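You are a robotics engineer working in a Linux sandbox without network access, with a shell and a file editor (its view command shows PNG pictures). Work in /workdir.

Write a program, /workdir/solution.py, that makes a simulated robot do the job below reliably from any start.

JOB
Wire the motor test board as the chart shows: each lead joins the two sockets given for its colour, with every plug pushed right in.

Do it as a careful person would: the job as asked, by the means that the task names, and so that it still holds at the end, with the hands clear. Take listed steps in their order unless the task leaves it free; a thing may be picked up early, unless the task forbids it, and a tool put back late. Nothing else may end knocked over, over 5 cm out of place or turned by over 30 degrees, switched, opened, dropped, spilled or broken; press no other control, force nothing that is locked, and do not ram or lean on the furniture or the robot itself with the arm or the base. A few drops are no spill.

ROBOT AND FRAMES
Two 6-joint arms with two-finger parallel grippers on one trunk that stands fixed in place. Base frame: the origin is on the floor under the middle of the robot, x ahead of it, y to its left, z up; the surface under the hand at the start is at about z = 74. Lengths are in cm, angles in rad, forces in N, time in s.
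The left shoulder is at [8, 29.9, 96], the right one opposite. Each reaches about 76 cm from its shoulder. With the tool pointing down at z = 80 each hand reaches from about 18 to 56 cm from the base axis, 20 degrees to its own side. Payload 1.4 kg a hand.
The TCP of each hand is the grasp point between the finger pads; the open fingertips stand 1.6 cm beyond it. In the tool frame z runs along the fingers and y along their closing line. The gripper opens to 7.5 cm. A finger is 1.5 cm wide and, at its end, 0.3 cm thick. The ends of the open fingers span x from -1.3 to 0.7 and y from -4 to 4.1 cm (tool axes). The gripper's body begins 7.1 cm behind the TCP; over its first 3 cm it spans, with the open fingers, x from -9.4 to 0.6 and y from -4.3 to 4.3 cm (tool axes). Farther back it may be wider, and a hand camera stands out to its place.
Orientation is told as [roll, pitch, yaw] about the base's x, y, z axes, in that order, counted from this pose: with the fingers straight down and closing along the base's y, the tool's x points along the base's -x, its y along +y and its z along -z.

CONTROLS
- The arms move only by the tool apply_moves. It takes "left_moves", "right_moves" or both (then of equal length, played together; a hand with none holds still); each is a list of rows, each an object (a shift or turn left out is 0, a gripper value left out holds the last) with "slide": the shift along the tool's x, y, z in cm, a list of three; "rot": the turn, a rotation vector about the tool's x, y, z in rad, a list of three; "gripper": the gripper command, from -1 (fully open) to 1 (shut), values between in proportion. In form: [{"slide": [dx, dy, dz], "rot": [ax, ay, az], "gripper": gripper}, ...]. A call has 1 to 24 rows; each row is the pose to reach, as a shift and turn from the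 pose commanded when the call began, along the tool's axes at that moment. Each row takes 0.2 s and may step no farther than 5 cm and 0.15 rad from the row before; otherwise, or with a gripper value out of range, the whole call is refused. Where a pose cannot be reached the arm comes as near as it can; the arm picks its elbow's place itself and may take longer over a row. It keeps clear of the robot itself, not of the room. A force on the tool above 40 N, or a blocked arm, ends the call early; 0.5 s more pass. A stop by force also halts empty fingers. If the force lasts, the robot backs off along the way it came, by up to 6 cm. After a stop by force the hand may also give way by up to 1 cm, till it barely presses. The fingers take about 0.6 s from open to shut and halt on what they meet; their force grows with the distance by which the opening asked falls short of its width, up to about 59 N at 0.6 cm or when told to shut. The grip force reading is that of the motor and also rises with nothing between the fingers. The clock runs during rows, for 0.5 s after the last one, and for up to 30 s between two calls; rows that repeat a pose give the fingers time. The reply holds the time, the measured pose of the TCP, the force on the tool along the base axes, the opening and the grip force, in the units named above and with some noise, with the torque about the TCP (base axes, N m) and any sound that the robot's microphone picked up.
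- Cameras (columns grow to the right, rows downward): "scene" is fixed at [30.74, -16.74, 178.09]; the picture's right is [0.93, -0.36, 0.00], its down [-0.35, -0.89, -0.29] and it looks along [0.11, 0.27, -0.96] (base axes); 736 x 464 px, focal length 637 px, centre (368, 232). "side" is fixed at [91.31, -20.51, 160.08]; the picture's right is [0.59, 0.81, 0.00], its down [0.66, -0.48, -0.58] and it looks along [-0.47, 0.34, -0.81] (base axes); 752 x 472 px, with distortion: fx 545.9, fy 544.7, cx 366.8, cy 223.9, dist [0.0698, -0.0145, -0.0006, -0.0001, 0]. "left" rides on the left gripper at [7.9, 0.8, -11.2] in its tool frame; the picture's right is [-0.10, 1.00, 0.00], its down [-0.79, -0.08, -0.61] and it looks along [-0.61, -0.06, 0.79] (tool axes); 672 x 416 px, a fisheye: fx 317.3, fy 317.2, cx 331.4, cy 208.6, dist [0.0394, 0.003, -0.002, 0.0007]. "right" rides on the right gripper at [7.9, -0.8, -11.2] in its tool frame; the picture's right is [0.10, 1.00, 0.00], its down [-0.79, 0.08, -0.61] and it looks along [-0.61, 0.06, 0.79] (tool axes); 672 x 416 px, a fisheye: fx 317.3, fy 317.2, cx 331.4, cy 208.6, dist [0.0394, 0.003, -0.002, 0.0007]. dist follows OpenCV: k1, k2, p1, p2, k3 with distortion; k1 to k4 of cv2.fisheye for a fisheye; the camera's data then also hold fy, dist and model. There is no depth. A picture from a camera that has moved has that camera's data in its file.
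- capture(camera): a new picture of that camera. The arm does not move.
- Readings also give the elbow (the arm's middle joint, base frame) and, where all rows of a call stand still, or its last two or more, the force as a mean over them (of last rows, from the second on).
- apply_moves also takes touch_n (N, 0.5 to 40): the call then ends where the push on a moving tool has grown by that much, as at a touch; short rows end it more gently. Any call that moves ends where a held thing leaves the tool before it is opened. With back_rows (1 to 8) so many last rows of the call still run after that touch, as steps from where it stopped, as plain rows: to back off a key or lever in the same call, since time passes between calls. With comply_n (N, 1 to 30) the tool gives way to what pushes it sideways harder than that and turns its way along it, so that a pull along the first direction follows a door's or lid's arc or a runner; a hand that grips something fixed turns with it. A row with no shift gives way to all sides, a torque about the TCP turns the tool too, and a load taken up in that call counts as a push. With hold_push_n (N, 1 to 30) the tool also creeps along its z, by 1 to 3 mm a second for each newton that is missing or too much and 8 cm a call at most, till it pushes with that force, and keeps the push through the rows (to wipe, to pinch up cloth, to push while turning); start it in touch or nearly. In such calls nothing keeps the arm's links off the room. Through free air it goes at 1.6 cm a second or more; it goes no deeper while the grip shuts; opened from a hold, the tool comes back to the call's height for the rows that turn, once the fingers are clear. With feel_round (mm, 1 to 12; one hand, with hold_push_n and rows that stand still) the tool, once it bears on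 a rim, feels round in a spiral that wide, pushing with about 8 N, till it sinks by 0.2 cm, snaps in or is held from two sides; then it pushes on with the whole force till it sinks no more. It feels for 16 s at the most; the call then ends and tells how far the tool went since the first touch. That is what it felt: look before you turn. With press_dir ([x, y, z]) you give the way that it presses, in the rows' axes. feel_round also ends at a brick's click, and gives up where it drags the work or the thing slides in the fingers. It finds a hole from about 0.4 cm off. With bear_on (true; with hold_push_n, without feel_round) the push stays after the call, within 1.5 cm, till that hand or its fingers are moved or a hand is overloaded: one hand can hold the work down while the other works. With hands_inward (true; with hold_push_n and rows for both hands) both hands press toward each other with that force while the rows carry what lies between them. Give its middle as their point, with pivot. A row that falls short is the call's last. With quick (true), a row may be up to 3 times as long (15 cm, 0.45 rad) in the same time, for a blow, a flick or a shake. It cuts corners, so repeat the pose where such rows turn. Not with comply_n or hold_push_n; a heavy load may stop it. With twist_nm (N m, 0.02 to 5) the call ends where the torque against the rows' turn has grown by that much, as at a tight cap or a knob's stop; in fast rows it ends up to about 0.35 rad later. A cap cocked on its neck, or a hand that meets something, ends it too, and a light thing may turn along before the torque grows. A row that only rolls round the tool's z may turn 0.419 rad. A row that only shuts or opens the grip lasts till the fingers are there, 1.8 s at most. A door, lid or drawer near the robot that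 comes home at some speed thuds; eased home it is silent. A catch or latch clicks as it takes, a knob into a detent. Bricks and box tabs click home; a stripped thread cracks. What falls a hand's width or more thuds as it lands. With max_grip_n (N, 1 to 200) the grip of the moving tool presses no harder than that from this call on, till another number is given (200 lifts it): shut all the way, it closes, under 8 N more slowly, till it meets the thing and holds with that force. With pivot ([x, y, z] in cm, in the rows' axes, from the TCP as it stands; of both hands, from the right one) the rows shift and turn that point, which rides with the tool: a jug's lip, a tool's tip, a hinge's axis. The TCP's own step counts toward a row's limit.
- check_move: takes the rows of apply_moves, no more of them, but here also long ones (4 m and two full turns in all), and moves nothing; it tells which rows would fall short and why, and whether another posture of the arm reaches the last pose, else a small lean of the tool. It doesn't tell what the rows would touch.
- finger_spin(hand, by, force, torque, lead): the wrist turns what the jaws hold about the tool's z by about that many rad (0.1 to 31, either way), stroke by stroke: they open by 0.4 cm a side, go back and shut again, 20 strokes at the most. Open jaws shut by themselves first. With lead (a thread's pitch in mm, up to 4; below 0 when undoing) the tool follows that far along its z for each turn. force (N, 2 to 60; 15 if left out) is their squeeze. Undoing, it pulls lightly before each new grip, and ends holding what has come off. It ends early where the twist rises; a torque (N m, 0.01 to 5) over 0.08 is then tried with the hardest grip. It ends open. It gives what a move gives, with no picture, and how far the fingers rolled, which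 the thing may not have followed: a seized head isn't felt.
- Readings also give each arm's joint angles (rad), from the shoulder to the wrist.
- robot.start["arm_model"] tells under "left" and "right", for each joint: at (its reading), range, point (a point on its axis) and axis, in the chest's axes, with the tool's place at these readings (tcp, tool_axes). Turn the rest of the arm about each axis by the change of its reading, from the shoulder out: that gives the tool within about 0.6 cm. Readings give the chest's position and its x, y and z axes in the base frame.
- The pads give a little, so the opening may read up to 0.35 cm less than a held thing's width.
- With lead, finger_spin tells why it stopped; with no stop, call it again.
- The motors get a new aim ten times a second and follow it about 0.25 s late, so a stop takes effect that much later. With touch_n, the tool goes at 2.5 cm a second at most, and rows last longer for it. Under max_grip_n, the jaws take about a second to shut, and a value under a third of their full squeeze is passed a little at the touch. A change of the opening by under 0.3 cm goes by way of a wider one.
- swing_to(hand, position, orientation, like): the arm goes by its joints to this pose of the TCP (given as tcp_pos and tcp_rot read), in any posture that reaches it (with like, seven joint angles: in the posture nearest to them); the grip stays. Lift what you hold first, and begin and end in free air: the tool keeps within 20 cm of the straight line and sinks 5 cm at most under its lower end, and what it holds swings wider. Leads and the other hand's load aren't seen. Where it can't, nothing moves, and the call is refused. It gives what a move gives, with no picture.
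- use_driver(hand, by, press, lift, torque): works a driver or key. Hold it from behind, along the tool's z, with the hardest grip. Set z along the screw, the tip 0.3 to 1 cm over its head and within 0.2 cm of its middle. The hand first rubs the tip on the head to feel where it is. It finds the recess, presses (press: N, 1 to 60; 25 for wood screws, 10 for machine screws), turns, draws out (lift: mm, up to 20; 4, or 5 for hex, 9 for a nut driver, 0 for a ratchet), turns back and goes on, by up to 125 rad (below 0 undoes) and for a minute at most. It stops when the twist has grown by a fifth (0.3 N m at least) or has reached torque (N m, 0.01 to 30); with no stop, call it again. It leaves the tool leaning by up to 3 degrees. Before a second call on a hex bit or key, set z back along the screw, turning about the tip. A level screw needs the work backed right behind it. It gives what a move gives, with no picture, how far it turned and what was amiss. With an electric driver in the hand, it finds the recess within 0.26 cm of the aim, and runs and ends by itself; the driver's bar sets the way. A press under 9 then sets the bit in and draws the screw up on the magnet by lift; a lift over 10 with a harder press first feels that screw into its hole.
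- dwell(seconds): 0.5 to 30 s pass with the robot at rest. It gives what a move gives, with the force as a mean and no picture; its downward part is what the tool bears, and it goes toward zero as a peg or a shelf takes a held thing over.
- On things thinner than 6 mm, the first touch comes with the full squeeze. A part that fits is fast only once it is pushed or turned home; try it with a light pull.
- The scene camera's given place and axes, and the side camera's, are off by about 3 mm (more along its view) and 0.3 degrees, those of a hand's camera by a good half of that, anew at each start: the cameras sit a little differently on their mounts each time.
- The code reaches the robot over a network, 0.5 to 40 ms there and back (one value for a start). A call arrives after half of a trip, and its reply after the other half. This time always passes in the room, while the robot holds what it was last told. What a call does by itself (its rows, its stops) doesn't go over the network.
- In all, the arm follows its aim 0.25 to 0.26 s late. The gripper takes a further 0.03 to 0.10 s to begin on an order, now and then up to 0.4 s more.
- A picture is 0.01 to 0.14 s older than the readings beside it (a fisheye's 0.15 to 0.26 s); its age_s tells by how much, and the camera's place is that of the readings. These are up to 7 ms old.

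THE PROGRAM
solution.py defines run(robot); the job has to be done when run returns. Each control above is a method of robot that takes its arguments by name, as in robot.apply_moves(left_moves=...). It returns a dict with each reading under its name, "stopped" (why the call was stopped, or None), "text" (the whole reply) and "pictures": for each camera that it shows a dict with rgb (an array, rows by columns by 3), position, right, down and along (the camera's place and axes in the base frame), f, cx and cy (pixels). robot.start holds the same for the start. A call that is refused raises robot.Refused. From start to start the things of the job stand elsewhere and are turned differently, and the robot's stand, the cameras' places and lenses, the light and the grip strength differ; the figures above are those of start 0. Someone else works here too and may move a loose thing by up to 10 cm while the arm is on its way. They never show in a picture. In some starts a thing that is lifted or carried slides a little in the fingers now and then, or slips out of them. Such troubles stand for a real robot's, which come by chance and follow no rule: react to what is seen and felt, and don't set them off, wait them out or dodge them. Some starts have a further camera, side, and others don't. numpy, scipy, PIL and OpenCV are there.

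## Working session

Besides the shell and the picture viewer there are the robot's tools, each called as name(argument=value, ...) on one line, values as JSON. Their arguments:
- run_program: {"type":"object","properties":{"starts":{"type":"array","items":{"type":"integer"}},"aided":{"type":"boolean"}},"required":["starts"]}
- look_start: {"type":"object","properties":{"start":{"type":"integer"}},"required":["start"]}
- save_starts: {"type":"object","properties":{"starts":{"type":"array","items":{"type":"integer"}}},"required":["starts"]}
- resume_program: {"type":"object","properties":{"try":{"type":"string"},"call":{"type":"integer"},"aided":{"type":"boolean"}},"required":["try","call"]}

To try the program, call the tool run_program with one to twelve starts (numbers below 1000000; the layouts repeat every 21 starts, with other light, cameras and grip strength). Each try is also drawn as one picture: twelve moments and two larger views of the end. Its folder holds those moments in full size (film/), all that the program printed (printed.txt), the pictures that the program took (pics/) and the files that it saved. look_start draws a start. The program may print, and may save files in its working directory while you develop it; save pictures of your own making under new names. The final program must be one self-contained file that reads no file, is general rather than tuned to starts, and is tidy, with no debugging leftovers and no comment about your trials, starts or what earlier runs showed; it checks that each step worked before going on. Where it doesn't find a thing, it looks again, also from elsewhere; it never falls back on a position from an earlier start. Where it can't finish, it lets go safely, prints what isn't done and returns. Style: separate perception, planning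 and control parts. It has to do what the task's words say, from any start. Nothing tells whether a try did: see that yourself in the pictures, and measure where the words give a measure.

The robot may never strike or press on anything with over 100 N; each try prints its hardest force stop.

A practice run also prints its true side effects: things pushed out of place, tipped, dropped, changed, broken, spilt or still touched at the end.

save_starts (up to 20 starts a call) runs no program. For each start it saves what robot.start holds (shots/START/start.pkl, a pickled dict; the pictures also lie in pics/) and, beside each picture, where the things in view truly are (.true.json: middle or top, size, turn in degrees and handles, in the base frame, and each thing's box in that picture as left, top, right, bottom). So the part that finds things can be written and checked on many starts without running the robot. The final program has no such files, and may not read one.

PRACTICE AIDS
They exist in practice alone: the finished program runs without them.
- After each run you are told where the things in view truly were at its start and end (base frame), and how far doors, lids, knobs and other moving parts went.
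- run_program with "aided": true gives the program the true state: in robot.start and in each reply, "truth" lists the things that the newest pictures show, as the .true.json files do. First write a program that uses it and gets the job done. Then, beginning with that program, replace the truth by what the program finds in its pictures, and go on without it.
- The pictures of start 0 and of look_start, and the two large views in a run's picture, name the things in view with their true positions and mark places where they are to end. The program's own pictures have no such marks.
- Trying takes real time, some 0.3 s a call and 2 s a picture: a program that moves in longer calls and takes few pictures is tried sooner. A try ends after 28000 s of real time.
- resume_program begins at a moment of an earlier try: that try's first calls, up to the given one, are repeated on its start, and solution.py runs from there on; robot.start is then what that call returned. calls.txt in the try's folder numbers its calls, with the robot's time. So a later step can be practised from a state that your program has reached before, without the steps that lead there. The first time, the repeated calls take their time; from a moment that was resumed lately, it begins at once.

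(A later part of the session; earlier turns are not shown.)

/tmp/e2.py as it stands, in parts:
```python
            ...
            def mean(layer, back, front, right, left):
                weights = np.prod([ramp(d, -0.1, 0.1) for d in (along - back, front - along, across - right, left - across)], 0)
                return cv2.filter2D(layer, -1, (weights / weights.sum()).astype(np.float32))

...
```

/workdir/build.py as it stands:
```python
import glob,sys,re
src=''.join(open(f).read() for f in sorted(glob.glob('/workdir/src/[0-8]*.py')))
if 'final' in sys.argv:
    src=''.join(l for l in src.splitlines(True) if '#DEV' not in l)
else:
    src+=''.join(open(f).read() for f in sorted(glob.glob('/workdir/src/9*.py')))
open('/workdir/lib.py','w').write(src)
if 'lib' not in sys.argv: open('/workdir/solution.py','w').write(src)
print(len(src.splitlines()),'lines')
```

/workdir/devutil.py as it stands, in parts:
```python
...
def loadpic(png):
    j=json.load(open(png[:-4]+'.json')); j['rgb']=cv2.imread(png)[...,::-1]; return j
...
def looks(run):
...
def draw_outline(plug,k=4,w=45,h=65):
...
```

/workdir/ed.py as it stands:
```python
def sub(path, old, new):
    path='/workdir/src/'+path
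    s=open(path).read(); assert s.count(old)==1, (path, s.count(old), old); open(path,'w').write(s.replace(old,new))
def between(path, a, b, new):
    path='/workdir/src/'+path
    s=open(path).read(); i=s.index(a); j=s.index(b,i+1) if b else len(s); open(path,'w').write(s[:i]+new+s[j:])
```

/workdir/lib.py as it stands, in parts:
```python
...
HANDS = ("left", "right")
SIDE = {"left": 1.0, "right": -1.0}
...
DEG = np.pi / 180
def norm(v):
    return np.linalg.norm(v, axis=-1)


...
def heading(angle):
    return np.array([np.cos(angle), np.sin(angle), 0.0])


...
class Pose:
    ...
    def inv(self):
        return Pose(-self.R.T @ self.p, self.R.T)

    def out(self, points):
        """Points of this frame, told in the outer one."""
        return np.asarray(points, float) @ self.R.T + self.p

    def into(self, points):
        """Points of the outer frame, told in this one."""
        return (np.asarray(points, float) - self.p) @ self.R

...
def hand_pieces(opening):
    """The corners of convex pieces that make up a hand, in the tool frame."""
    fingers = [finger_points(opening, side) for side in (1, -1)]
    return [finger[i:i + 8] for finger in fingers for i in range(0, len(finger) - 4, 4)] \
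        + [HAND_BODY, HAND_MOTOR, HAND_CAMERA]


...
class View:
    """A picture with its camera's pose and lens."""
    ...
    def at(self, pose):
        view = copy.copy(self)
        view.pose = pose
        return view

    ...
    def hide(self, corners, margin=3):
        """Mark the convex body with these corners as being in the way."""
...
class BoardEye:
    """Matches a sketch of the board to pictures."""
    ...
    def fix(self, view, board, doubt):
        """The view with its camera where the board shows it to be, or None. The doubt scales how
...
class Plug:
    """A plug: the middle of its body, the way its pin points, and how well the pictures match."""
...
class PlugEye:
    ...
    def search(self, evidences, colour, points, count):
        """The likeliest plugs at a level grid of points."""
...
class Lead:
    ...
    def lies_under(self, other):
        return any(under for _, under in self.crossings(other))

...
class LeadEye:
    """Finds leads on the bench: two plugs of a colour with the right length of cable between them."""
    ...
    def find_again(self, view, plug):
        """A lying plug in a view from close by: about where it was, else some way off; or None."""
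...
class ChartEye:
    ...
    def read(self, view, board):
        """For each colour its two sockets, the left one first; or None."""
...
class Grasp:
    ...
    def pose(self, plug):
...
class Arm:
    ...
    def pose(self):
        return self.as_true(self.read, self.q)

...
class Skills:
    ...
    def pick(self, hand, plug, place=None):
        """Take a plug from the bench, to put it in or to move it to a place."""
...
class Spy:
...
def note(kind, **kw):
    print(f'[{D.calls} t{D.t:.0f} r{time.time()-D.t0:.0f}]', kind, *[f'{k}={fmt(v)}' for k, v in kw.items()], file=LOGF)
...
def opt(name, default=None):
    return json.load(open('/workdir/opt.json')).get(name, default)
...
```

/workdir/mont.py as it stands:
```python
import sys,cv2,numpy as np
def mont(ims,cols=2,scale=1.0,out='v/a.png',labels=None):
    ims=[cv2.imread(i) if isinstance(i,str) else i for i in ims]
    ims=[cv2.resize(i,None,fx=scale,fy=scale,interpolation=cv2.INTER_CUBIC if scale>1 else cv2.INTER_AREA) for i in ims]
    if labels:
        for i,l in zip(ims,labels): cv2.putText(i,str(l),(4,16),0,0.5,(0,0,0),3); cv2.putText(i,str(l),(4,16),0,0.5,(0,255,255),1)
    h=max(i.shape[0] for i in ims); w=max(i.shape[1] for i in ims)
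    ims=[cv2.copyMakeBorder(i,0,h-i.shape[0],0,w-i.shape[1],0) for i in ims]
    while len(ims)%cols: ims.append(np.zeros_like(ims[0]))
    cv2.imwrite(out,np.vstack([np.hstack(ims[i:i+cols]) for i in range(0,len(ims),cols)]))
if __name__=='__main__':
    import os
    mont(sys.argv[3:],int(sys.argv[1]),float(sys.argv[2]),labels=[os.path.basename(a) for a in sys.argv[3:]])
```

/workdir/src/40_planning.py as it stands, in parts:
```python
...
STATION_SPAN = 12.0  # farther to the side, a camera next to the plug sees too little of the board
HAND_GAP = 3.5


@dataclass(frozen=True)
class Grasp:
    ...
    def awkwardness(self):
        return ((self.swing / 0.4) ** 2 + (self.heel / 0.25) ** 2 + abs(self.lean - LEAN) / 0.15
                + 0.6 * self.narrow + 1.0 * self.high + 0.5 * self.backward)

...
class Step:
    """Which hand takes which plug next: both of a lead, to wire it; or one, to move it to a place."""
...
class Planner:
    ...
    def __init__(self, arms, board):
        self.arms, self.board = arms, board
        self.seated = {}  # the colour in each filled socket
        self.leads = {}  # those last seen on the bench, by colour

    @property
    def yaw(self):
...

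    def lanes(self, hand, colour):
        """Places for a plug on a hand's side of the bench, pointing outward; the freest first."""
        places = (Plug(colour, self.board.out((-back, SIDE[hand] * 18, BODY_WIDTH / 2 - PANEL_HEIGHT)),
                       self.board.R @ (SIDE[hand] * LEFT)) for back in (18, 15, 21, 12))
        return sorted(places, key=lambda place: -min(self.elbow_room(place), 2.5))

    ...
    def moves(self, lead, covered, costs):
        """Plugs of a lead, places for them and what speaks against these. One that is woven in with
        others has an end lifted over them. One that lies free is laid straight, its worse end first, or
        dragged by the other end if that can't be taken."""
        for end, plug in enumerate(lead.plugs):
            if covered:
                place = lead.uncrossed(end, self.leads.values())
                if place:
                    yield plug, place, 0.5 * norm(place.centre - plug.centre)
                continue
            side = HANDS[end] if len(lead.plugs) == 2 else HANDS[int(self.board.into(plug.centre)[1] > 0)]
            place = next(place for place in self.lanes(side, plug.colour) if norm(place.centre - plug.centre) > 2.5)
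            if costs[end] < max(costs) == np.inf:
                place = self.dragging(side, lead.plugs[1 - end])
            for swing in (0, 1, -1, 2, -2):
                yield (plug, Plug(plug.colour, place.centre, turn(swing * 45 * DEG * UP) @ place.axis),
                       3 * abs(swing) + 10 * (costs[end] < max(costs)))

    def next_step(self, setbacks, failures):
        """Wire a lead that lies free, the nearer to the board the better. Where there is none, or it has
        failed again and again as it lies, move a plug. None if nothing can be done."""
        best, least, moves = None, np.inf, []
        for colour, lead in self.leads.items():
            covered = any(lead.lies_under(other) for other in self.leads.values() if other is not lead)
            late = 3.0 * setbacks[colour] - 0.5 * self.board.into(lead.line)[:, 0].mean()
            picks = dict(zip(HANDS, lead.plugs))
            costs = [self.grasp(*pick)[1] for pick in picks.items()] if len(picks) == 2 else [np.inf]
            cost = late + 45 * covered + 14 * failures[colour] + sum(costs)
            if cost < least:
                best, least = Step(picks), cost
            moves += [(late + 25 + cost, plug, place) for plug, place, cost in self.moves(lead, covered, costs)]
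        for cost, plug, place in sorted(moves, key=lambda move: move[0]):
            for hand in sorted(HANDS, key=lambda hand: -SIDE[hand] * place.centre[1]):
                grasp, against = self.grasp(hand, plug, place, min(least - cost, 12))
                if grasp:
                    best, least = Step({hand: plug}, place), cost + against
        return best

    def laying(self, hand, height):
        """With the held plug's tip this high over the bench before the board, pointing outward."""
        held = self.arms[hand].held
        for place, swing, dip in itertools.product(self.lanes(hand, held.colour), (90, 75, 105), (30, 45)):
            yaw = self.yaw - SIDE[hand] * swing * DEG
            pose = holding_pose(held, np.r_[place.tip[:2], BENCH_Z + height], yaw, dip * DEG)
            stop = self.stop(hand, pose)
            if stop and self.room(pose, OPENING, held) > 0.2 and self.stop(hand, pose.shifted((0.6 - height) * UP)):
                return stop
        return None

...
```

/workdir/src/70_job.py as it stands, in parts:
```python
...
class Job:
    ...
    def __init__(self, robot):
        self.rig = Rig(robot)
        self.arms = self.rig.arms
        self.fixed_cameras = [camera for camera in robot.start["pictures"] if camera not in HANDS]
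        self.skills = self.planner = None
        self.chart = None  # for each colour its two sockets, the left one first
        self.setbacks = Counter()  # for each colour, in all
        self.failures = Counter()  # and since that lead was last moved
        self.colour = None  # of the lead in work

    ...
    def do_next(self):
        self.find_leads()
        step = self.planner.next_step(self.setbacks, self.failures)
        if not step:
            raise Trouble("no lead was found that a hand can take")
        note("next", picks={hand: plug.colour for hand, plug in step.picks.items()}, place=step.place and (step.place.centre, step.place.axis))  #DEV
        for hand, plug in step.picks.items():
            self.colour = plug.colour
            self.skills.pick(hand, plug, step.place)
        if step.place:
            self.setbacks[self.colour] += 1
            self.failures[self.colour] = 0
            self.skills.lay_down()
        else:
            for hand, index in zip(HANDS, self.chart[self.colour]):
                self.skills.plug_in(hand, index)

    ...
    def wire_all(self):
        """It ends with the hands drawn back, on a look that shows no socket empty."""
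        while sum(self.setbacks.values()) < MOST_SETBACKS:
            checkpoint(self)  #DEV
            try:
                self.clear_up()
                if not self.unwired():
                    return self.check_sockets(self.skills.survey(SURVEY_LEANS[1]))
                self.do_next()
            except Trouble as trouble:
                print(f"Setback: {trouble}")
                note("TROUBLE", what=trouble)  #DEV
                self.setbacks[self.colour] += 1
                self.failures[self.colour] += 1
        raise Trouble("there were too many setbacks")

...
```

```bash
cd /workdir; python3 pr.py 030; grep -v " push \| tip " runs/030_start953/notes.txt | awk -F'[][ ]' '$2>=285 && $2<=365' | cut -c1-210; echo; grep "black" runs/030_start1059/notes.txt | grep "close\|found" | cut -c1-200
```

```text
030_start1059 5:F17  8:F22  1:F16  4:F14  3:F15  7:F20  6:F17  9:F15  0:F19  2:F17
030_start953 3:F16  7:F14  1:F17  4:F17  5:F19  8:F20  0:F15  2:F15  
      [303 t428 r953] TROUBLE what=the left hand has no room to take the blue plug
  
      [313 t444 r981] TROUBLE what=the left hand has no room to take the blue plug
  
      [319 t452 r1017] next picks={'right': 'blue'} place=(array([ 34.4 , -17.22,  74.62]), array([ 0.35, -0.94,  0.  ]))
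  6:F15  9:F17 dips3[-0.4, -0.2]
[293 t413 r927] SEAT 2 red truth=([44.5, 18.2, 79.1], 0)
[293 t413 r927] checkpoint
[296 t417 r933] look right doubt=1.2 n=8 d=[ 0.05  0.1  -0.17] a=[-0.05 -0.19 -0.16]
[299 t420 r940] found blue [18.  26.8 74.6]h92 s0.80 e[-0.3 -0.3  0. ] | [ 19.4 -10.2  74.6]h-88 s0.69 e[-0.2 -0.1  0. ]
[299 t420 r941] next picks={'left': 'blue', 'right': 'blue'} place=None
[301 t426 r949] look left NOFIX
[301 t426 r949] close blue [17.8 26.7 74.7]h91 s0.89 e[-0.4 -0.4  0.1]
[303 t428 r953] look left NOFIX
[303 t428 r953] close blue [17.7 26.8 74.6]h93 s0.88 e[-0.5 -0.3  0. ]
[303 t428 r953] TROUBLE what=the left hand has no room to take the blue plug
[303 t428 r953] checkpoint
[306 t433 r961] look right doubt=1.2 n=8 d=[ 0.07  0.05 -0.14] a=[ 0.03 -0.36  0.13]
[309 t436 r969] found blue [17.9 26.8 74.6]h92 s0.79 e[-0.3 -0.3  0. ] | [ 19.4 -10.3  74.6]h-88 s0.67 e[-0.2 -0.2  0. ]
[309 t436 r969] next picks={'left': 'blue', 'right': 'blue'} place=None
[311 t442 r977] look left NOFIX
[311 t442 r977] close blue [17.8 26.7 74.6]h90 s0.87 e[-0.4 -0.4  0. ]
[313 t444 r981] look left NOFIX
[313 t444 r981] close blue [17.7 26.7 74.6]h93 s0.88 e[-0.5 -0.4  0. ]
[313 t444 r981] TROUBLE what=the left hand has no room to take the blue plug
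[313 t444 r981] checkpoint
[316 t449 r989] look right doubt=1.2 n=9 d=[ 0.11 -0.02 -0.09] a=[ 0.04 -0.33  0.05]
[319 t452 r996] found blue [17.9 26.8 74.6]h92 s0.79 e[-0.3 -0.3  0. ] | [ 19.4 -10.3  74.6]h-88 s0.65 e[-0.2 -0.2  0. ]
[319 t452 r1017] next picks={'right': 'blue'} place=(array([ 34.4 , -17.22,  74.62]), array([ 0.35, -0.94,  0.  ]))
[321 t477 r1036] look right doubt=0.6 n=5 d=[ 0.15 -0.21 -0.05] a=[-0.02  0.22  0.17]
[321 t477 r1037] close blue [ 19.5 -10.4  74.6]h-87 s0.81 e[-0.1 -0.3  0. ]
[324 t485 r1046] grasp grasp=[ 30 -20  -8] error=[-0.    0.04  0.12  0.01  0.01 -0.  ]
[325 t486 r1048] held opening=1.1 centre=[-0.02 -0.31  1.51] axis=[ 0.84 -0.34  0.42]
[330 t494 r1061] checkpoint
[333 t498 r1068] look right doubt=1.2 n=9 d=[ 0.07  0.03 -0.08] a=[-0.08 -0.25 -0.34]
[336 t500 r1075] found blue [ 34.1 -17.3  74.6]h-85 s0.84 e[-0.1 -0.1  0. ] | [21.  16.9 74.6]h117 s0.82 e[-0.2 -0.3  0. ]
[336 t500 r1075] next picks={'left': 'blue', 'right': 'blue'} place=None
[338 t505 r1082] look left doubt=1.2 n=7 d=[ 0.14  0.16 -0.11] a=[0.43 0.05 0.08]
[338 t505 r1082] close blue [21.  17.  74.6]h117 s0.86 e[-0.3 -0.2  0. ]
[340 t508 r1085] grasp grasp=[30  0  0] error=[-0.02 -0.02  0.04  0.    0.   -0.  ]
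[341 t509 r1087] held opening=1.11 centre=[0.06 0.02 1.35] axis=[ 0.86 -0.01  0.5 ]
[344 t514 r1101] look right doubt=0.6 n=6 d=[ 0.02  0.04 -0.  ] a=[ 0.01 -0.07 -0.12]
[344 t514 r1101] close blue [ 34.3 -17.8  74.6]h-77 s0.88 e[-0.2 -0.3  0. ]
[346 t517 r1104] grasp grasp=[30  0  0] error=[ 0.08 -0.01  0.01  0.   -0.   -0.  ]
[347 t518 r1105] held opening=1.11 centre=[0.06 0.06 1.33] axis=[ 0.87 -0.    0.5 ]
[351 t523 r1122] inhand left s=0.52 parts=[0.53 0.5 ] dtip=[-0.    0.05 -0.08] tip=[2.74 0.05 2.83] pitch=30.11 tilt=1.2 truth=(array([-0.07, -0.16, -0.04]), 2)
[357 t530 r1140] look left doubt=1.2 n=8 d=[0.16 0.08 0.  ] a=[ 0.04 -0.22  0.32]

[12 t10 r26] found black [ 39.  -27.7  74.7]h-90 s0.74 e[-0.2 -0.2  0.1] | [33.2  8.3 74.7]h112 s0.64 e[ 0.  -0.9  0.1] | [16.2 16.1 74.7]h79 s0.43 e[-16.7   7.    0.1] | [ 44.  -42.3  74.7]h169 s0.43
[83 t118 r268] found black [ 39.  -27.7  74.7]h-90 s0.71 e[-0.2 -0.2  0.1] | [33.2  8.5 74.7]h112 s0.64 e[ 0.  -0.7  0.1] | [ 44.  -42.3  74.7]h169 s0.47 e[  4.4 -14.4   0.1] | [ 36.6 -34.3  74.7]h11 
[150 t217 r502] found black [ 39.  -27.7  74.7]h-90 s0.70 e[-0.2 -0.2  0.1] | [33.2  8.3 74.7]h112 s0.65 e[ 0.  -0.9  0.1] | [ 44.  -42.3  74.7]h169 s0.48 e[  4.4 -14.4   0.1] | [ 29.  -41.9  74.7]h22
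[152 t225 r508] close black [33.   8.7 74.7]h106 s0.55 e[-0.1 -0.4  0.1]
[158 t235 r524] close black [ 39.3 -26.7  74.7]h-78 s0.29 e[ 0.2 -0.7  0.1]
[158 t235 r524] close black [ 39.  -26.5  74.6]h-65 s0.44 e[ 0.  -0.4 -0. ]
[158 t235 r524] close black 
[158 t235 r524] close black 
[158 t235 r525] close black [ 36.9 -34.6  74.6]h-2 s0.25 e[-1.9 -8.2  0. ]
[160 t239 r531] close black [ 39.  -26.5  74.6]h-65 s0.43 e[-0.  -0.4  0. ]
```

```bash
cd /workdir; ls runs/029_start1059/pics/*.png | sed -n 36,46p; python3 - <<'EOF'
import glob
from mont import mont
f=sorted(glob.glob('/workdir/runs/029_start1059/pics/*.png'))[4:]
mont([f[i-1] for i in (36,37,42,43)],2,1.2,labels=[f[i-1][-14:] for i in (36,37,42,43)])
EOF
```

```text
runs/029_start1059/pics/176_left.png
runs/029_start1059/pics/177_right.png
runs/029_start1059/pics/179_left.png
runs/029_start1059/pics/180_right.png
runs/029_start1059/pics/183_left.png
runs/029_start1059/pics/190_left.png
runs/029_start1059/pics/199_left.png
runs/029_start1059/pics/200_right.png
runs/029_start1059/pics/202_left.png
runs/029_start1059/pics/203_right.png
runs/029_start1059/pics/206_left.png
```

View /workdir/v/a.png

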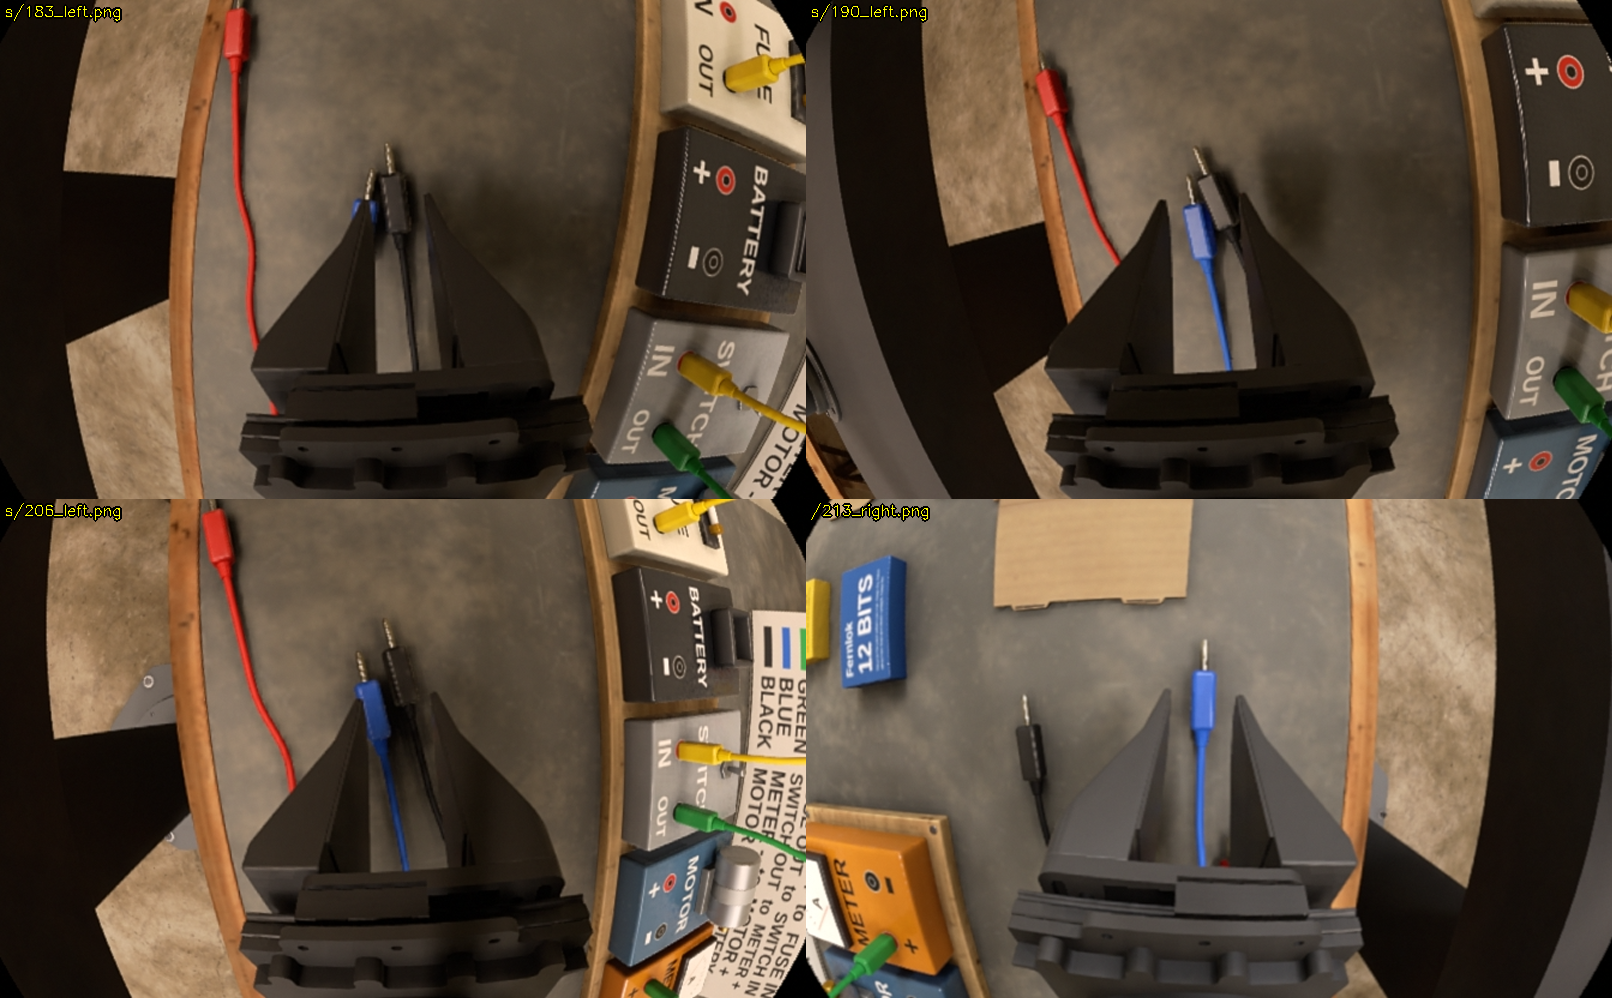

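```bash
cd /workdir; python3 build.py lib >/dev/null; grep -v " push \| tip " runs/030_start1059/notes.txt | awk -F'[][ ]' '$2>=150 && $2<=157' | cut -c1-170; cat > /tmp/c7.py <<'EOF'
import sys; sys.path.insert(0,'/workdir')
from devutil import *
import lib; lib.note_plugs=lambda k,p: print('   ',k,[(q.centre.round(2),round(np.degrees(np.arctan2(q.axis[1],q.axis[0]))),round(q.axis[2],2),round(q.score,2)) for q in p])
L,K=looks('030_start1059'); k=K[152]; board=k['board']; mount=k['arms']['left'].pose.inv()*k['pose']; be=BoardEye(); le=LeadEye(board); ims=[]
for f in ('183_left','190_left'):
    v=View(loadpic(f'/workdir/runs/029_start1059/pics/{f}.png')); tool=v.pose*mount.inv()
    for piece in hand_pieces(2.5)[:-1]: v.hide(tool.out(piece),3)
    fx=be.fix(v,board,3.0) or be.fix(v,board,5.0); v=v.at(fx.pose); tool=v.pose*mount.inv(); print(f,'tool',tool.p,'fix n',fx.dev[2].sum())
    for col,c,h in (('black',(33.2,8.4,74.7),112),('blue',(31.6,7.5,74.6),95)):
        p=le.find_again(v,Plug(col,np.array(c),heading(h*DEG)))
        if col=='black' and p: ims+=draw_outline(p,6,45,55)
mont(ims,2)
EOF
python3 /tmp/c7.py
```

```text
[150 t217 r500] found red [ 28.2 -19.8  74.7]h-87 s0.86 e[-0.1 -0.4  0.1] | [22.9 16.9 74.6]h100 s0.84 e[-0.1 -0.5  0. ] | [32.2 29.9 74.6]h2 s0.48 e[ 9.7 12.2  0. ]
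[150 t217 r501] found blue [31.6  7.  74.7]h88 s0.83 e[-0.1 -0.6  0. ] | [ 29.8 -29.9  74.6]h-92 s0.81 e[-0.1 -0.3  0. ]
[150 t217 r502] found black [ 39.  -27.7  74.7]h-90 s0.70 e[-0.2 -0.2  0.1] | [33.2  8.3 74.7]h112 s0.65 e[ 0.  -0.9  0.1] | [ 44.  -42.3  74.7]h169 s0.48 e[  4.4 -14.4  
[150 t217 r502] next picks={'left': 'black', 'right': 'black'} place=None
[152 t225 r508] close black [33.   8.7 74.7]h106 s0.55 e[-0.1 -0.4  0.1]
[154 t229 r511] grasp grasp=[ 30 -30  16]H error=[-0.01 -0.04  0.04  0.01  0.   -0.  ]
[155 t230 r513] held opening=1.09 centre=[-0.37 -0.15  1.96] axis=[ 0.68 -0.48  0.56]
183_left tool [33.51   7.61  80.098] fix n 15
    close [(array([33.05,  8.59, 74.7 ]), 106, np.float64(-0.01), 0.54)]
    close [(array([31.43,  7.14, 74.66]), 88, np.float64(-0.0), 0.36)]
190_left tool [33.438  7.894 80.794] fix n 10
    close [(array([32.52,  8.7 , 74.68]), 103, np.float64(0.01), 0.52)]
    close [(array([31.03,  7.21, 74.65]), 93, np.float64(-0.01), 0.48)]
```

View /workdir/v/a.png

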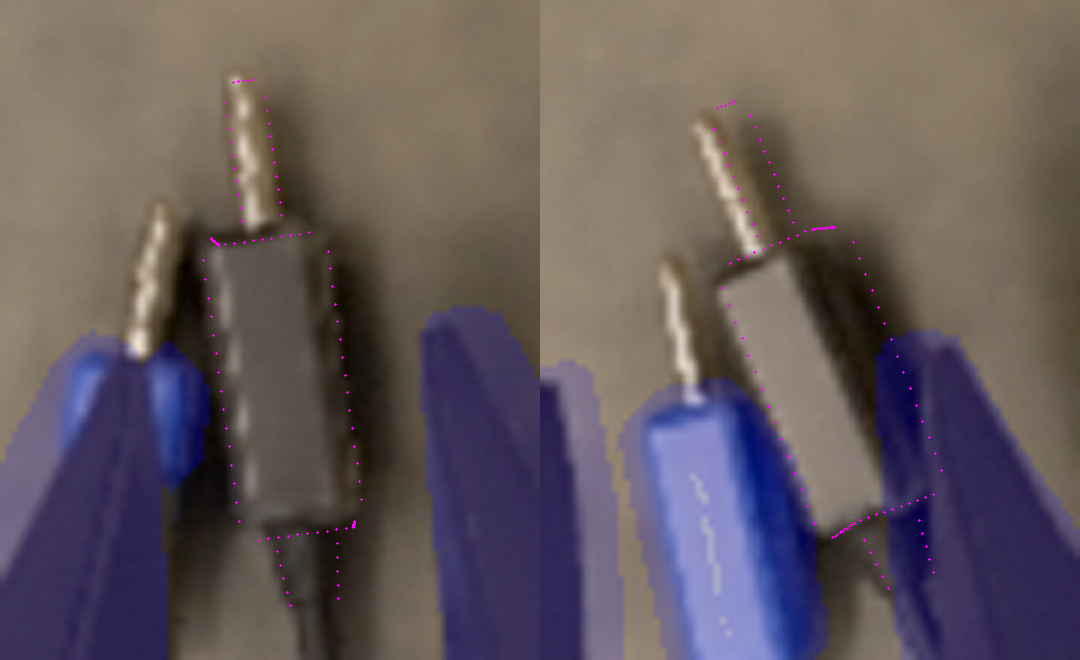

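```bash
cd /workdir; python3 - <<'EOF'
import glob,re,collections
R=collections.defaultdict(list)
for d in sorted(glob.glob('runs/0[23][0-9]*')):
    try: ls=open(d+'/notes.txt').read().splitlines()
    except: continue
    for a,b in zip(ls,ls[1:]):
        if '] grasp ' in a and '] held ' in b:
            R[re.search(r'grasp=(\[.*?\]\w*)',a)[1]].append(float(re.search(r'opening=(\S+)',b)[1]))
for k,v in sorted(R.items(),key=lambda kv:-len(kv[1])): print(k,len(v),[o for o in v if not .85<o<1.35])
EOF
```

```text
[30  0  0] 233 [1.44, 1.42, 1.49, 1.52, 1.57, 1.54, 1.56, 1.57, 1.53, 1.58, 1.58, 1.58, 1.55]
[ 30 -10   0] 14 []
[30 10  0] 9 []
[30 10  8] 7 []
[30  0  8] 6 []
[ 30 -10   0]N 5 []
[30  0 -8] 4 []
[ 30 -20  -8] 3 []
[30 10  0]N 2 []
[ 30 -30  16]H 2 []
[30  0 16] 2 []
[ 26 -10  -8] 2 []
[26  0  8]N 1 []
[26 10  8] 1 []
[ 30 -20 -16]B 1 []
[30 20  8] 1 []
[ 30 -10  -8] 1 []
[30 10  8]N 1 []
[30  0  0]N 1 []
[30 20  0] 1 []
[30  0  8]N 1 []
```

```bash
cd /workdir; cat > /tmp/e7.py <<'EOF'
import sys; sys.path.insert(0,'/workdir')
from ed import *
sub('40_planning.py','''+ 0.6 * self.narrow + 1.0 * self.high + 0.5 * self.backward)''','''+ 0.6 * self.narrow + (1.0 + 12 * abs(self.heel)) * self.high + 0.5 * self.backward)''')
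sub('40_planning.py','''        self.leads = {}  # those last seen on the bench, by colour
''','''        self.leads = {}  # those last seen on the bench, by colour
        self.misses = []  # a hand and a lying plug, for each time that it failed to take that
''')
sub('40_planning.py','''    def lanes(self, hand, colour):''','''    def missed(self, hand, plug):
        """What speaks against a hand's trying again for a plug that lies as it did when the hand failed."""
        return MISS_COST * sum((by, other.colour) == (hand, plug.colour) and norm(other.centre - plug.centre) < 2.5
                               for by, other in self.misses)

    def lanes(self, hand, colour):''')
sub('40_planning.py','''HAND_GAP = 3.5
''','''HAND_GAP = 3.5
MISS_COST = 20.0  # in the units of a grasp's awkwardness
''')
sub('40_planning.py','''            if costs[end] < max(costs) == np.inf:
''','''            if costs[end] < max(costs) >= 2 * MISS_COST:
''')
between('40_planning.py','    def next_step(','    def laying(','''    def next_step(self, setbacks):
        """Wire a lead that lies free, the nearer to the board the better. Where there is none, or it has
        been missed again and again as it lies, move a plug. None if nothing can be done."""
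        best, least, moves = None, np.inf, []
        for colour, lead in self.leads.items():
            covered = any(lead.lies_under(other) for other in self.leads.values() if other is not lead)
            late = 3.0 * setbacks[colour] - 0.5 * self.board.into(lead.line)[:, 0].mean()
            picks, costs = dict(zip(HANDS, lead.plugs)), [np.inf]
            if len(picks) == 2:
                costs = [self.grasp(*pick)[1] + self.missed(*pick) for pick in picks.items()]
            cost = late + 45 * covered + sum(costs)
            if cost < least:
                best, least = Step(picks), cost
            moves += [(late + 25 + cost + self.missed(hand, plug), hand, plug, place)
                      for plug, place, cost in self.moves(lead, covered, costs)
                      for hand in sorted(HANDS, key=lambda hand: -SIDE[hand] * place.centre[1])]
        for cost, hand, plug, place in sorted(moves, key=lambda move: move[0]):
            grasp, against = self.grasp(hand, plug, place, min(least - cost, 12))
            if grasp:
                best, least = Step({hand: plug}, place), cost + against
        return best

''')
sub('70_job.py','''        self.setbacks = Counter()  # for each colour, in all
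        self.failures = Counter()  # and since that lead was last moved
''','''        self.setbacks = Counter()  # for each colour
''')
sub('70_job.py','next_step(self.setbacks, self.failures)','next_step(self.setbacks)')
sub('70_job.py','''            self.skills.pick(hand, plug, step.place)
''','''            try:
                self.skills.pick(hand, plug, step.place)
            except Trouble:
                self.planner.misses.append((hand, plug))
                raise
''')
sub('70_job.py','''            self.failures[self.colour] = 0
''','')
sub('70_job.py','''                self.failures[self.colour] += 1
''','')
EOF
python3 /tmp/e7.py; python3 build.py; cat plan21.py; cat cloudless.py; ls runs/030_start953/*.pkl
```

```text
2245 lines
import sys; from devutil import *
import lib
Bs=pickle.load(open('/workdir/v/boards.pkl','rb'))
def setup(s):
    st,th=shot(s); arms={h:Arm(h,st) for h in HANDS}; b=np.round((Bs[s%21][:2]-(44.5,1.5))/5)*5+(44.5,1.5)
    P=Planner(arms,Pose(np.r_[b,78],np.eye(3))); tp=trueplugs(th)
    for c in COLOURS:
        pl=sorted([Plug(c,p,a) for cc,p,a in tp if cc==c and a is not None],key=lambda p:-p.centre[1]); L=[u for u in th if u['name']==c+' test lead']
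        if len(pl)!=2: print('   ??',s,c,len(pl)); continue
        C=np.array(L[0]['corners']); C=C[np.argsort(-C[:,1])]; t=np.linspace(0,1,150)
        line=pl[0].tail+(pl[1].tail-pl[0].tail)*t[:,None]; line[:,2]=74
        P.leads[c]=Lead(pl,line,np.ones(150))
    return P
if __name__=='__main__':
  for s in map(int,sys.argv[1:]):
    P=setup(s); t=time.time(); out=[]; allleads=P.leads
    for c,l in allleads.items():
        P.leads={c:l}
        for h,p in zip(HANDS,l.plugs):
            g,cost=P.grasp(h,p)
            if not g or g.awkwardness>0.5: out.append(f'{c[:3]}-{h[0]} x{p.centre[0]:.0f} y{p.centre[1]:.0f} '+(fmt(g) if g else 'NONE'))
    print(s,P.board.p[:2],out,'%.1f'%(time.time()-t))
"""Pickle objects whose classes live in a module that can't be imported."""
import pickle
NAMES={'Job','Rig','Arm','Chain','Calibration','Pose','Planner','Plug','Stop','Grasp','Lead','Skills','Sight'}
class P(pickle.Pickler):
    def persistent_id(s,o): return o.__name__ if isinstance(o,type) and o.__name__ in NAMES else None
def dump(o,f): P(open(f,'wb')).dump(o)
def load(f,g):
    u=type('U',(pickle.Unpickler,),{'persistent_load':lambda s,n:g[n]})(open(f,'rb')); return u.load()
runs/030_start953/ck_152.pkl
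runs/030_start953/ck_222.pkl
runs/030_start953/ck_293.pkl
runs/030_start953/ck_303.pkl
runs/030_start953/ck_313.pkl
runs/030_start953/ck_330.pkl
runs/030_start953/ck_412.pkl
runs/030_start953/ck_79.pkl
runs/030_start953/ck_9.pkl
runs/030_start953/log.pkl
```

```bash
cd /workdir; grep -h "TROUBLE" runs/*/notes.txt | sed 's/.*what=//; s/red\|blue\|black\|green\|yellow/C/; s/left\|right/H/' | sort | uniq -c | sort -rn; grep -l "doesn't come out\|won't go into\|no hold of the plug in" runs/*/notes.txt; ls runs | awk -F_ '{print $1}' | uniq -c | tail -14 | tr '\n' ' '; cat resume.txt; ls runs/028_start82/*.pkl;  grep -v " push \| tip \| found" runs/028_start82/notes.txt | awk -F'[][ ]' '$2>=145 && $2<=222' | cut -c1-150
```

```text
     14 no lead was found that a hand can take
      8 a move ended early (a pose was out of reach)
      6 the H hand got no hold of the C plug
      5 the H hand has no room to take the C plug
      4 there is no free way for the hands
      1 the H hand can't bring the C plug to BATTERY +
      1 the C plug won't go into METER +
      1 a move ended early (stopped in row 3 (H hand): the arm was blocked; the commanded pose is now the measuC one)
      1 a move ended early (stopped in row 20 (H hand): the force on the tool passed its limit at 77 N (the readings are from after the stop); the commanded pose is now the measuC one)
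runs/024_start71/notes.txt
      8 017       6 018       1 019       1 020       6 021       4 022       1 023       4 024       4 025       4 026       4 027       8 028      12 029       2 030 /workdir/runs/019_start0/ck_213.pkl
runs/028_start82/ck_152.pkl
runs/028_start82/ck_221.pkl
runs/028_start82/ck_292.pkl
runs/028_start82/ck_370.pkl
runs/028_start82/ck_6.pkl
runs/028_start82/ck_80.pkl
runs/028_start82/log.pkl
[152 t209 r423] SEAT 4 yellow truth=([49.5, 3.6, 79.1], 1)
[152 t209 r423] checkpoint
[158 t216 r443] next picks={'left': 'black', 'right': 'black'} place=None
[160 t223 r453] close black [31.2 24.3 74.7]h91 s0.44 e[ 0.2 -0.4  0.1]
[162 t226 r455] grasp grasp=[30  0  0] error=[-0.   -0.04  0.06  0.    0.   -0.01]
[163 t227 r457] held opening=1.12 centre=[0.1 0.  1.4] axis=[ 0.86 -0.01  0.5 ]
[166 t232 r471] close black [ 32.1 -13.3  74.7]h-86 s0.54 e[ 0.2 -0.6  0.1]
[168 t235 r475] grasp grasp=[30  0  0] error=[-0.04 -0.05  0.12  0.    0.    0.  ]
[169 t236 r477] held opening=1.12 centre=[-0.06 -0.09  1.34] axis=[0.87 0.   0.5 ]
[173 t241 r496] inhand left s=0.6 parts=[0.52 0.69] dtip=[-0.01 -0.08  0.05] tip=[ 2.76 -0.08  3.01] pitch=30.13 tilt=0.54 truth=(array([ 0.25, -0.37,
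[195 t269 r565] SEAT 3 black truth=([49.5, 9.0, 79.1], 1)
[199 t278 r587] inhand right s=0.6 parts=[0.61 0.58] dtip=[-0.18 -0.09 -0.08] tip=[ 2.45 -0.09  2.81] pitch=30.11 tilt=0.11 truth=(array([ 0.15, -0.42
[221 t305 r633] SEAT 7 black truth=([49.5, -10.2, 79.1], 1)
[221 t305 r633] checkpoint
```

```bash
cd /workdir; cat > src/91_stage.py <<'EOF'


# ---- development layer: rehearsal of a dropped plug (the own gripper is opened)
class St: drop = None; count = Counter(); plan = None
def _staged():
    if St.plan is None:
        name = os.path.basename(os.getcwd()); St.plan = opt('stage', {}).get(name.split('start')[-1].split('_')[0], [])
    return St.plan
def _hook(cls, name):
    f = getattr(cls, name)
    def g(self, hand, *a, **k):
        key = f'{name}-{hand}'; St.count[key] += 1
        for where, nth, who, skip, part in _staged():
            if where == key and nth == St.count[key]: St.drop = [who, skip, part]
        return f(self, hand, *a, **k)
    setattr(cls, name, g)
for _n in ('pick', 'plug_in', 'hover', 'dip'): _hook(Skills, _n)
_get = Spy.__getattr__
def _getattr(s, name):
    f = _get(s, name)
    def g(**kw):
        if name != 'apply_moves' or not St.drop: return f(**kw)
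        if St.drop[1] > 0: St.drop[1] -= 1; return f(**kw)
        who, _, part = St.drop; St.drop = None
        f(**{k: v[:max(1, int(len(v) * part))] for k, v in kw.items()})
        r = dict(f(**{who + '_moves': [{'gripper': 0.2}] * 3 + [{'gripper': 1}] * 3})); r['stopped'] = 'staged drop ' + who
        note('STAGED', who=who, at=np.array(r[who + '_tcp_pos']))
        return r
    return g
Spy.__getattr__ = _getattr
EOF
cat > opt.json <<'EOF'
{"limit":1600,"stage":{
"82":[["pick-right",1,"left",0,0.6],["plug_in-left",2,"left",0,0.6],["hover-left",3,"right",0,1.0],["plug_in-right",4,"right",1,0.6]],
"81":[["plug_in-left",1,"right",0,0.6],["hover-left",2,"left",0,0.5],["plug_in-right",3,"right",0,0.5],["hover-right",4,"right",0,0.5]],
"98":[["hover-right",1,"right",0,0.5],["plug_in-left",3,"left",0,1.0],["dip-left",4,"right",3,1.0]],
"73":[["hover-left",1,"left",0,0.5],["plug_in-right",2,"right",1,1.0],["plug_in-left",5,"right",0,1.0]]}}
EOF
python3 build.py
```

```text
2275 lines
```

run_program(starts=[82,81,98,73], aided=true)

```text
start 82: the program ran to its end; ended at 1146 s after 823 calls; force stops 0; side effects: none; picture: runs/031_start82/film.png
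truly, at the start (base frame, cm): blue test lead middle [24.4, 5.0, 74.3]; blue plug middle [24.0, 24.0, 74.6], turned -87.0 degrees; blue plug middle [24.6, -14.0, 74.6], turned -147.0 degrees; red test lead middle [28.1, 5.3, 74.3]; red plug middle [27.2, 24.3, 74.6], turned 1.0 degrees; red plug middle [28.8, -13.7, 74.6], turned -160.0 degrees; black test lead middle [31.6, 6.1, 74.3]; black plug middle [31.0, 25.1, 74.6], turned -60.0 degrees; black plug middle [32.0, -12.9, 74.6], turned -90.0 degrees; yellow test lead middle [35.2, 6.4, 74.3]; yellow plug middle [34.4, 25.3, 74.6], turned 22.0 degrees; yellow plug middle [35.8, -12.6, 74.6], turned 171.0 degrees; green test lead middle [41.7, -2.0, 74.3]; green plug middle [40.8, 16.9, 74.6], turned -59.0 degrees; green plug middle [42.4, -21.0, 74.6], turned -90.0 degrees; toggle switch middle [55.5, 1.5, 79.3], turned to -18.0 degrees (shut -18.0, open 18.0)
truly, at the end (base frame, cm): blue test lead middle [50.7, -13.0, 89.1]; blue plug middle [49.5, -6.0, 79.1], turned 179.0 degrees; blue plug middle [49.5, -19.8, 79.1], turned 0.0 degrees; red test lead middle [49.1, 13.2, 82.7]; red plug middle [49.5, 22.8, 79.1], turned 0.0 degrees; red plug middle [49.5, 13.2, 79.1], turned 174.0 degrees; black test lead middle [50.6, -0.7, 88.4]; black plug middle [49.5, 9.0, 79.1], turned 179.0 degrees; black plug middle [49.5, -10.2, 79.1], turned 0.0 degrees; yellow test lead middle [51.0, 11.0, 88.9]; yellow plug middle [49.5, 18.6, 79.1], turned 180.0 degrees; yellow plug middle [49.5, 3.6, 79.1], turned 1.0 degrees; green test lead middle [40.9, -2.8, 76.0]; green plug middle [31.8, -17.3, 74.8], turned 179.0 degrees; green plug middle [52.6, 7.4, 78.8], turned -103.0 degrees; brown mailer left inner wall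 middle [36.3, -38.1, 74.1], turned to 0.0 degrees (shut 90.0, open 0.0)
truly, parts that move: toggle switch turns from -18 (shut) to 18 (open) degrees: -18 at the start, -18 to -18 on the way, -18 at the end; brown mailer left inner wall turns from 90 (shut) to 0 (open) degrees: 0 at the start, 0 to 0 on the way, 0 at the end
Chart: red joins FUSE IN and BATTERY +
Chart: yellow joins FUSE OUT and SWITCH IN
Chart: green joins SWITCH OUT and METER +
Chart: blue joins MOTOR + and METER -
Chart: black joins BATTERY - and MOTOR -
Setback: a move ended early (staged drop left)
Setback: a move ended early (staged drop left)
Setback: a move ended early (staged drop right)
Setback: a move ended early (staged drop right)
The red plug didn't snap into BATTERY +.
The red plug didn't snap into BATTERY +.
Giving up: there were too many setbacks
Not wired: green

start 81: the program ran to its end; ended at 792 s after 554 calls; force stops 0; side effects: none; picture: runs/031_start81/film.png
truly, at the start (base frame, cm): blue test lead middle [28.5, -0.5, 74.3]; blue plug middle [27.2, 18.5, 74.6], turned -74.0 degrees; blue plug middle [29.6, -19.5, 74.6], turned -112.0 degrees; red test lead middle [25.3, 7.7, 74.3]; red plug middle [27.3, 26.6, 74.6], turned -80.0 degrees; red plug middle [23.4, -11.2, 74.6], turned -123.0 degrees; black test lead middle [36.3, -3.8, 74.3]; black plug middle [34.2, 15.0, 74.6], turned 166.0 degrees; black plug middle [37.5, -22.7, 74.6], turned -124.0 degrees; yellow test lead middle [36.9, 4.5, 74.4]; yellow plug middle [36.9, 23.4, 74.6], turned 73.0 degrees; yellow plug middle [35.4, -14.4, 74.6], turned 50.0 degrees; green test lead middle [41.1, 6.2, 74.3]; green plug middle [40.7, 25.2, 74.6], turned -61.0 degrees; green plug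 middle [41.3, -12.8, 74.6], turned -91.0 degrees; toggle switch middle [55.5, 6.5, 79.3], turned to -18.0 degrees (shut -18.0, open 18.0)
truly, at the end (base frame, cm): blue test lead middle [49.9, -8.8, 89.1]; blue plug middle [49.5, -1.0, 79.1], turned 180.0 degrees; blue plug middle [49.5, -14.8, 79.1], turned 0.0 degrees; red test lead middle [52.2, 22.7, 88.8]; red plug middle [49.5, 27.8, 79.1], turned 180.0 degrees; red plug middle [49.5, 18.2, 79.1], turned 11.0 degrees; black test lead middle [51.0, 4.3, 88.3]; black plug middle [49.5, 14.0, 79.1], turned 179.0 degrees; black plug middle [49.5, -5.2, 79.1], turned 0.0 degrees; yellow test lead middle [48.5, 15.4, 88.8]; yellow plug middle [49.5, 23.6, 79.1], turned -90.0 degrees; yellow plug middle [49.5, 8.6, 79.1], turned -90.0 degrees; green test lead middle [51.3, -3.4, 88.7]; green plug middle [49.5, 4.4, 79.1], turned 180.0 degrees; green plug middle [49.5, -10.6, 79.1], turned 0.0 degrees; toggle switch middle [55.5, 6.5, 79.3], turned to -18.0 degrees (shut -18.0, open 18.0)
truly, parts that move: toggle switch turns from -18 (shut) to 18 (open) degrees: -18 at the start, -18 to -18 on the way, -18 at the end; brown mailer left inner wall turns from 90 (shut) to 0 (open) degrees: 0 at the start, 0 to 0 on the way, 0 at the end
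Chart: red joins FUSE IN and BATTERY +
Chart: yellow joins FUSE OUT and SWITCH IN
Chart: green joins SWITCH OUT and METER +
Chart: blue joins MOTOR + and METER -
Chart: black joins BATTERY - and MOTOR -
Setback: a move ended early (staged drop right)
Setback: a move ended early (staged drop left)
Setback: a move ended early (staged drop right)
Setback: a move ended early (staged drop right)
All five leads are wired.

start 98: the program ran to its end; ended at 376 s after 202 calls; force stops 0; side effects: none; picture: runs/031_start98/film.png
truly, at the start (base frame, cm): blue test lead middle [29.8, -9.0, 74.3]; blue plug middle [27.7, 9.9, 74.6], turned -82.0 degrees; blue plug middle [31.8, -27.9, 74.6], turned -142.0 degrees; red test lead middle [35.2, -15.8, 74.3]; red plug middle [33.2, 3.1, 74.6], turned 3.0 degrees; red plug middle [37.0, -34.7, 74.6], turned -155.0 degrees; black test lead middle [36.8, -2.4, 74.3]; black plug middle [36.5, 16.6, 74.6], turned -61.0 degrees; black plug middle [36.9, -21.4, 74.6], turned -91.0 degrees; yellow test lead middle [40.6, 0.1, 74.3]; yellow plug middle [39.6, 19.1, 74.6], turned 22.0 degrees; yellow plug middle [41.3, -18.9, 74.6], turned 171.0 degrees; green test lead middle [44.7, -0.1, 74.3]; green plug middle [44.8, 18.9, 74.6], turned -62.0 degrees; green plug middle [44.4, -19.1, 74.6], turned -93.0 degrees; toggle switch middle [60.5, -3.5, 79.3], turned to -18.0 degrees (shut -18.0, open 18.0)
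truly, at the end (base frame, cm): blue test lead middle [53.2, -14.3, 78.2]; blue plug middle [45.1, -7.5, 75.2], turned 101.0 degrees; blue plug middle [44.9, -27.2, 75.3], turned 113.0 degrees; red test lead middle [55.9, 12.0, 89.2]; red plug middle [54.5, 17.8, 79.1], turned -180.0 degrees; red plug middle [54.5, 8.2, 79.1], turned 0.0 degrees; black test lead middle [36.8, -2.4, 74.3]; black plug middle [36.5, 16.6, 74.6], turned -61.0 degrees; black plug middle [36.9, -21.4, 74.6], turned -91.0 degrees; yellow test lead middle [40.6, 0.1, 74.3]; yellow plug middle [39.6, 19.1, 74.6], turned -77.0 degrees; yellow plug middle [41.3, -18.9, 74.6], turned -111.0 degrees; green test lead middle [38.2, -1.4, 74.5]; green plug middle [32.6, 16.1, 74.6], turned 172.0 degrees; green plug middle [49.0, -16.4, 75.0], turned 59.0 degrees; brown mailer left inner wall middle [41.3, -43.1, 74.1], turned to 0.0 degrees (shut 90.0, open 0.0)
truly, parts that move: toggle switch turns from -18 (shut) to 18 (open) degrees: -18 at the start, -18 to -18 on the way, -18 at the end; brown mailer left inner wall turns from 90 (shut) to 0 (open) degrees: 0 at the start, 0 to 0 on the way, 0 at the end
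Chart: red joins FUSE IN and BATTERY +
Chart: yellow joins FUSE OUT and SWITCH IN
Chart: green joins SWITCH OUT and METER +
Chart: blue joins MOTOR + and METER -
Chart: black joins BATTERY - and MOTOR -
Setback: a move ended early (staged drop right)
Setback: a move ended early (staged drop left)
Setback: something held a hand back with 12 N
Setback: something held a hand back with 11 N
Setback: something held a hand back with 11 N
Setback: something held a hand back with 12 N
Setback: something held a hand back with 12 N
Setback: something held a hand back with 12 N
Setback: something held a hand back with 12 N
Setback: something held a hand back with 11 N
Setback: something held a hand back with 12 N
Setback: something held a hand back with 11 N
Setback: something held a hand back with 11 N
Setback: something held a hand back with 11 N
Giving up: there were too many setbacks
Setback: something held a hand back with 11 N
Not wired: yellow, green, blue, black

start 73: the program ran to its end; ended at 740 s after 496 calls; force stops 0; side effects: none; picture: runs/031_start73/film.png
truly, at the start (base frame, cm): blue test lead middle [29.1, 12.4, 74.3]; blue plug middle [30.3, 31.4, 74.6], turned -92.0 degrees; blue plug middle [27.8, -6.5, 74.6], turned -152.0 degrees; red test lead middle [36.3, 1.6, 74.3]; red plug middle [35.9, 20.6, 74.6], turned -1.0 degrees; red plug middle [36.4, -17.4, 74.6], turned -161.0 degrees; black test lead middle [45.7, 0.3, 74.3]; black plug middle [45.3, 19.3, 74.6], turned -61.0 degrees; black plug middle [45.8, -18.7, 74.6], turned -91.0 degrees; yellow test lead middle [43.3, 9.0, 74.3]; yellow plug middle [42.7, 28.0, 74.6], turned 17.0 degrees; yellow plug middle [43.5, -10.0, 74.6], turned 172.0 degrees; green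 test lead middle [47.9, 11.0, 74.3]; green plug middle [47.4, 30.0, 74.6], turned -61.0 degrees; green plug middle [48.1, -8.0, 74.6], turned -91.0 degrees; toggle switch middle [60.5, 11.5, 79.3], turned to -18.0 degrees (shut -18.0, open 18.0)
truly, at the end (base frame, cm): blue test lead middle [56.0, -3.2, 89.0]; blue plug middle [54.5, 4.0, 79.1], turned 180.0 degrees; blue plug middle [54.5, -9.8, 79.1], turned 0.0 degrees; red test lead middle [57.1, 28.0, 88.8]; red plug middle [54.5, 32.8, 79.1], turned 179.0 degrees; red plug middle [54.5, 23.2, 79.1], turned 30.0 degrees; black test lead middle [55.4, 9.4, 88.5]; black plug middle [54.5, 19.0, 79.1], turned 180.0 degrees; black plug middle [54.5, -0.1, 79.1], turned 0.0 degrees; yellow test lead middle [57.2, 21.1, 88.3]; yellow plug middle [54.5, 28.6, 79.1], turned 90.0 degrees; yellow plug middle [54.5, 13.6, 79.1], turned 90.0 degrees; green test lead middle [56.2, 1.5, 88.8]; green plug middle [54.5, 9.4, 79.1], turned 179.0 degrees; green plug middle [54.5, -5.6, 79.1], turned 0.0 degrees; toggle switch middle [60.5, 11.5, 79.3], turned to -18.0 degrees (shut -18.0, open 18.0)
truly, parts that move: toggle switch turns from -18 (shut) to 18 (open) degrees: -18 at the start, -18 to -18 on the way, -18 at the end; brown mailer left inner wall turns from 90 (shut) to 0 (open) degrees: 0 at the start, 0 to 0 on the way, 0 at the end
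Chart: red joins FUSE IN and BATTERY +
Chart: yellow joins FUSE OUT and SWITCH IN
Chart: green joins SWITCH OUT and METER +
Chart: blue joins MOTOR + and METER -
Chart: black joins BATTERY - and MOTOR -
Setback: a move ended early (staged drop left)
Setback: a move ended early (staged drop right)
Setback: a move ended early (staged drop right)
All five leads are wired.
```

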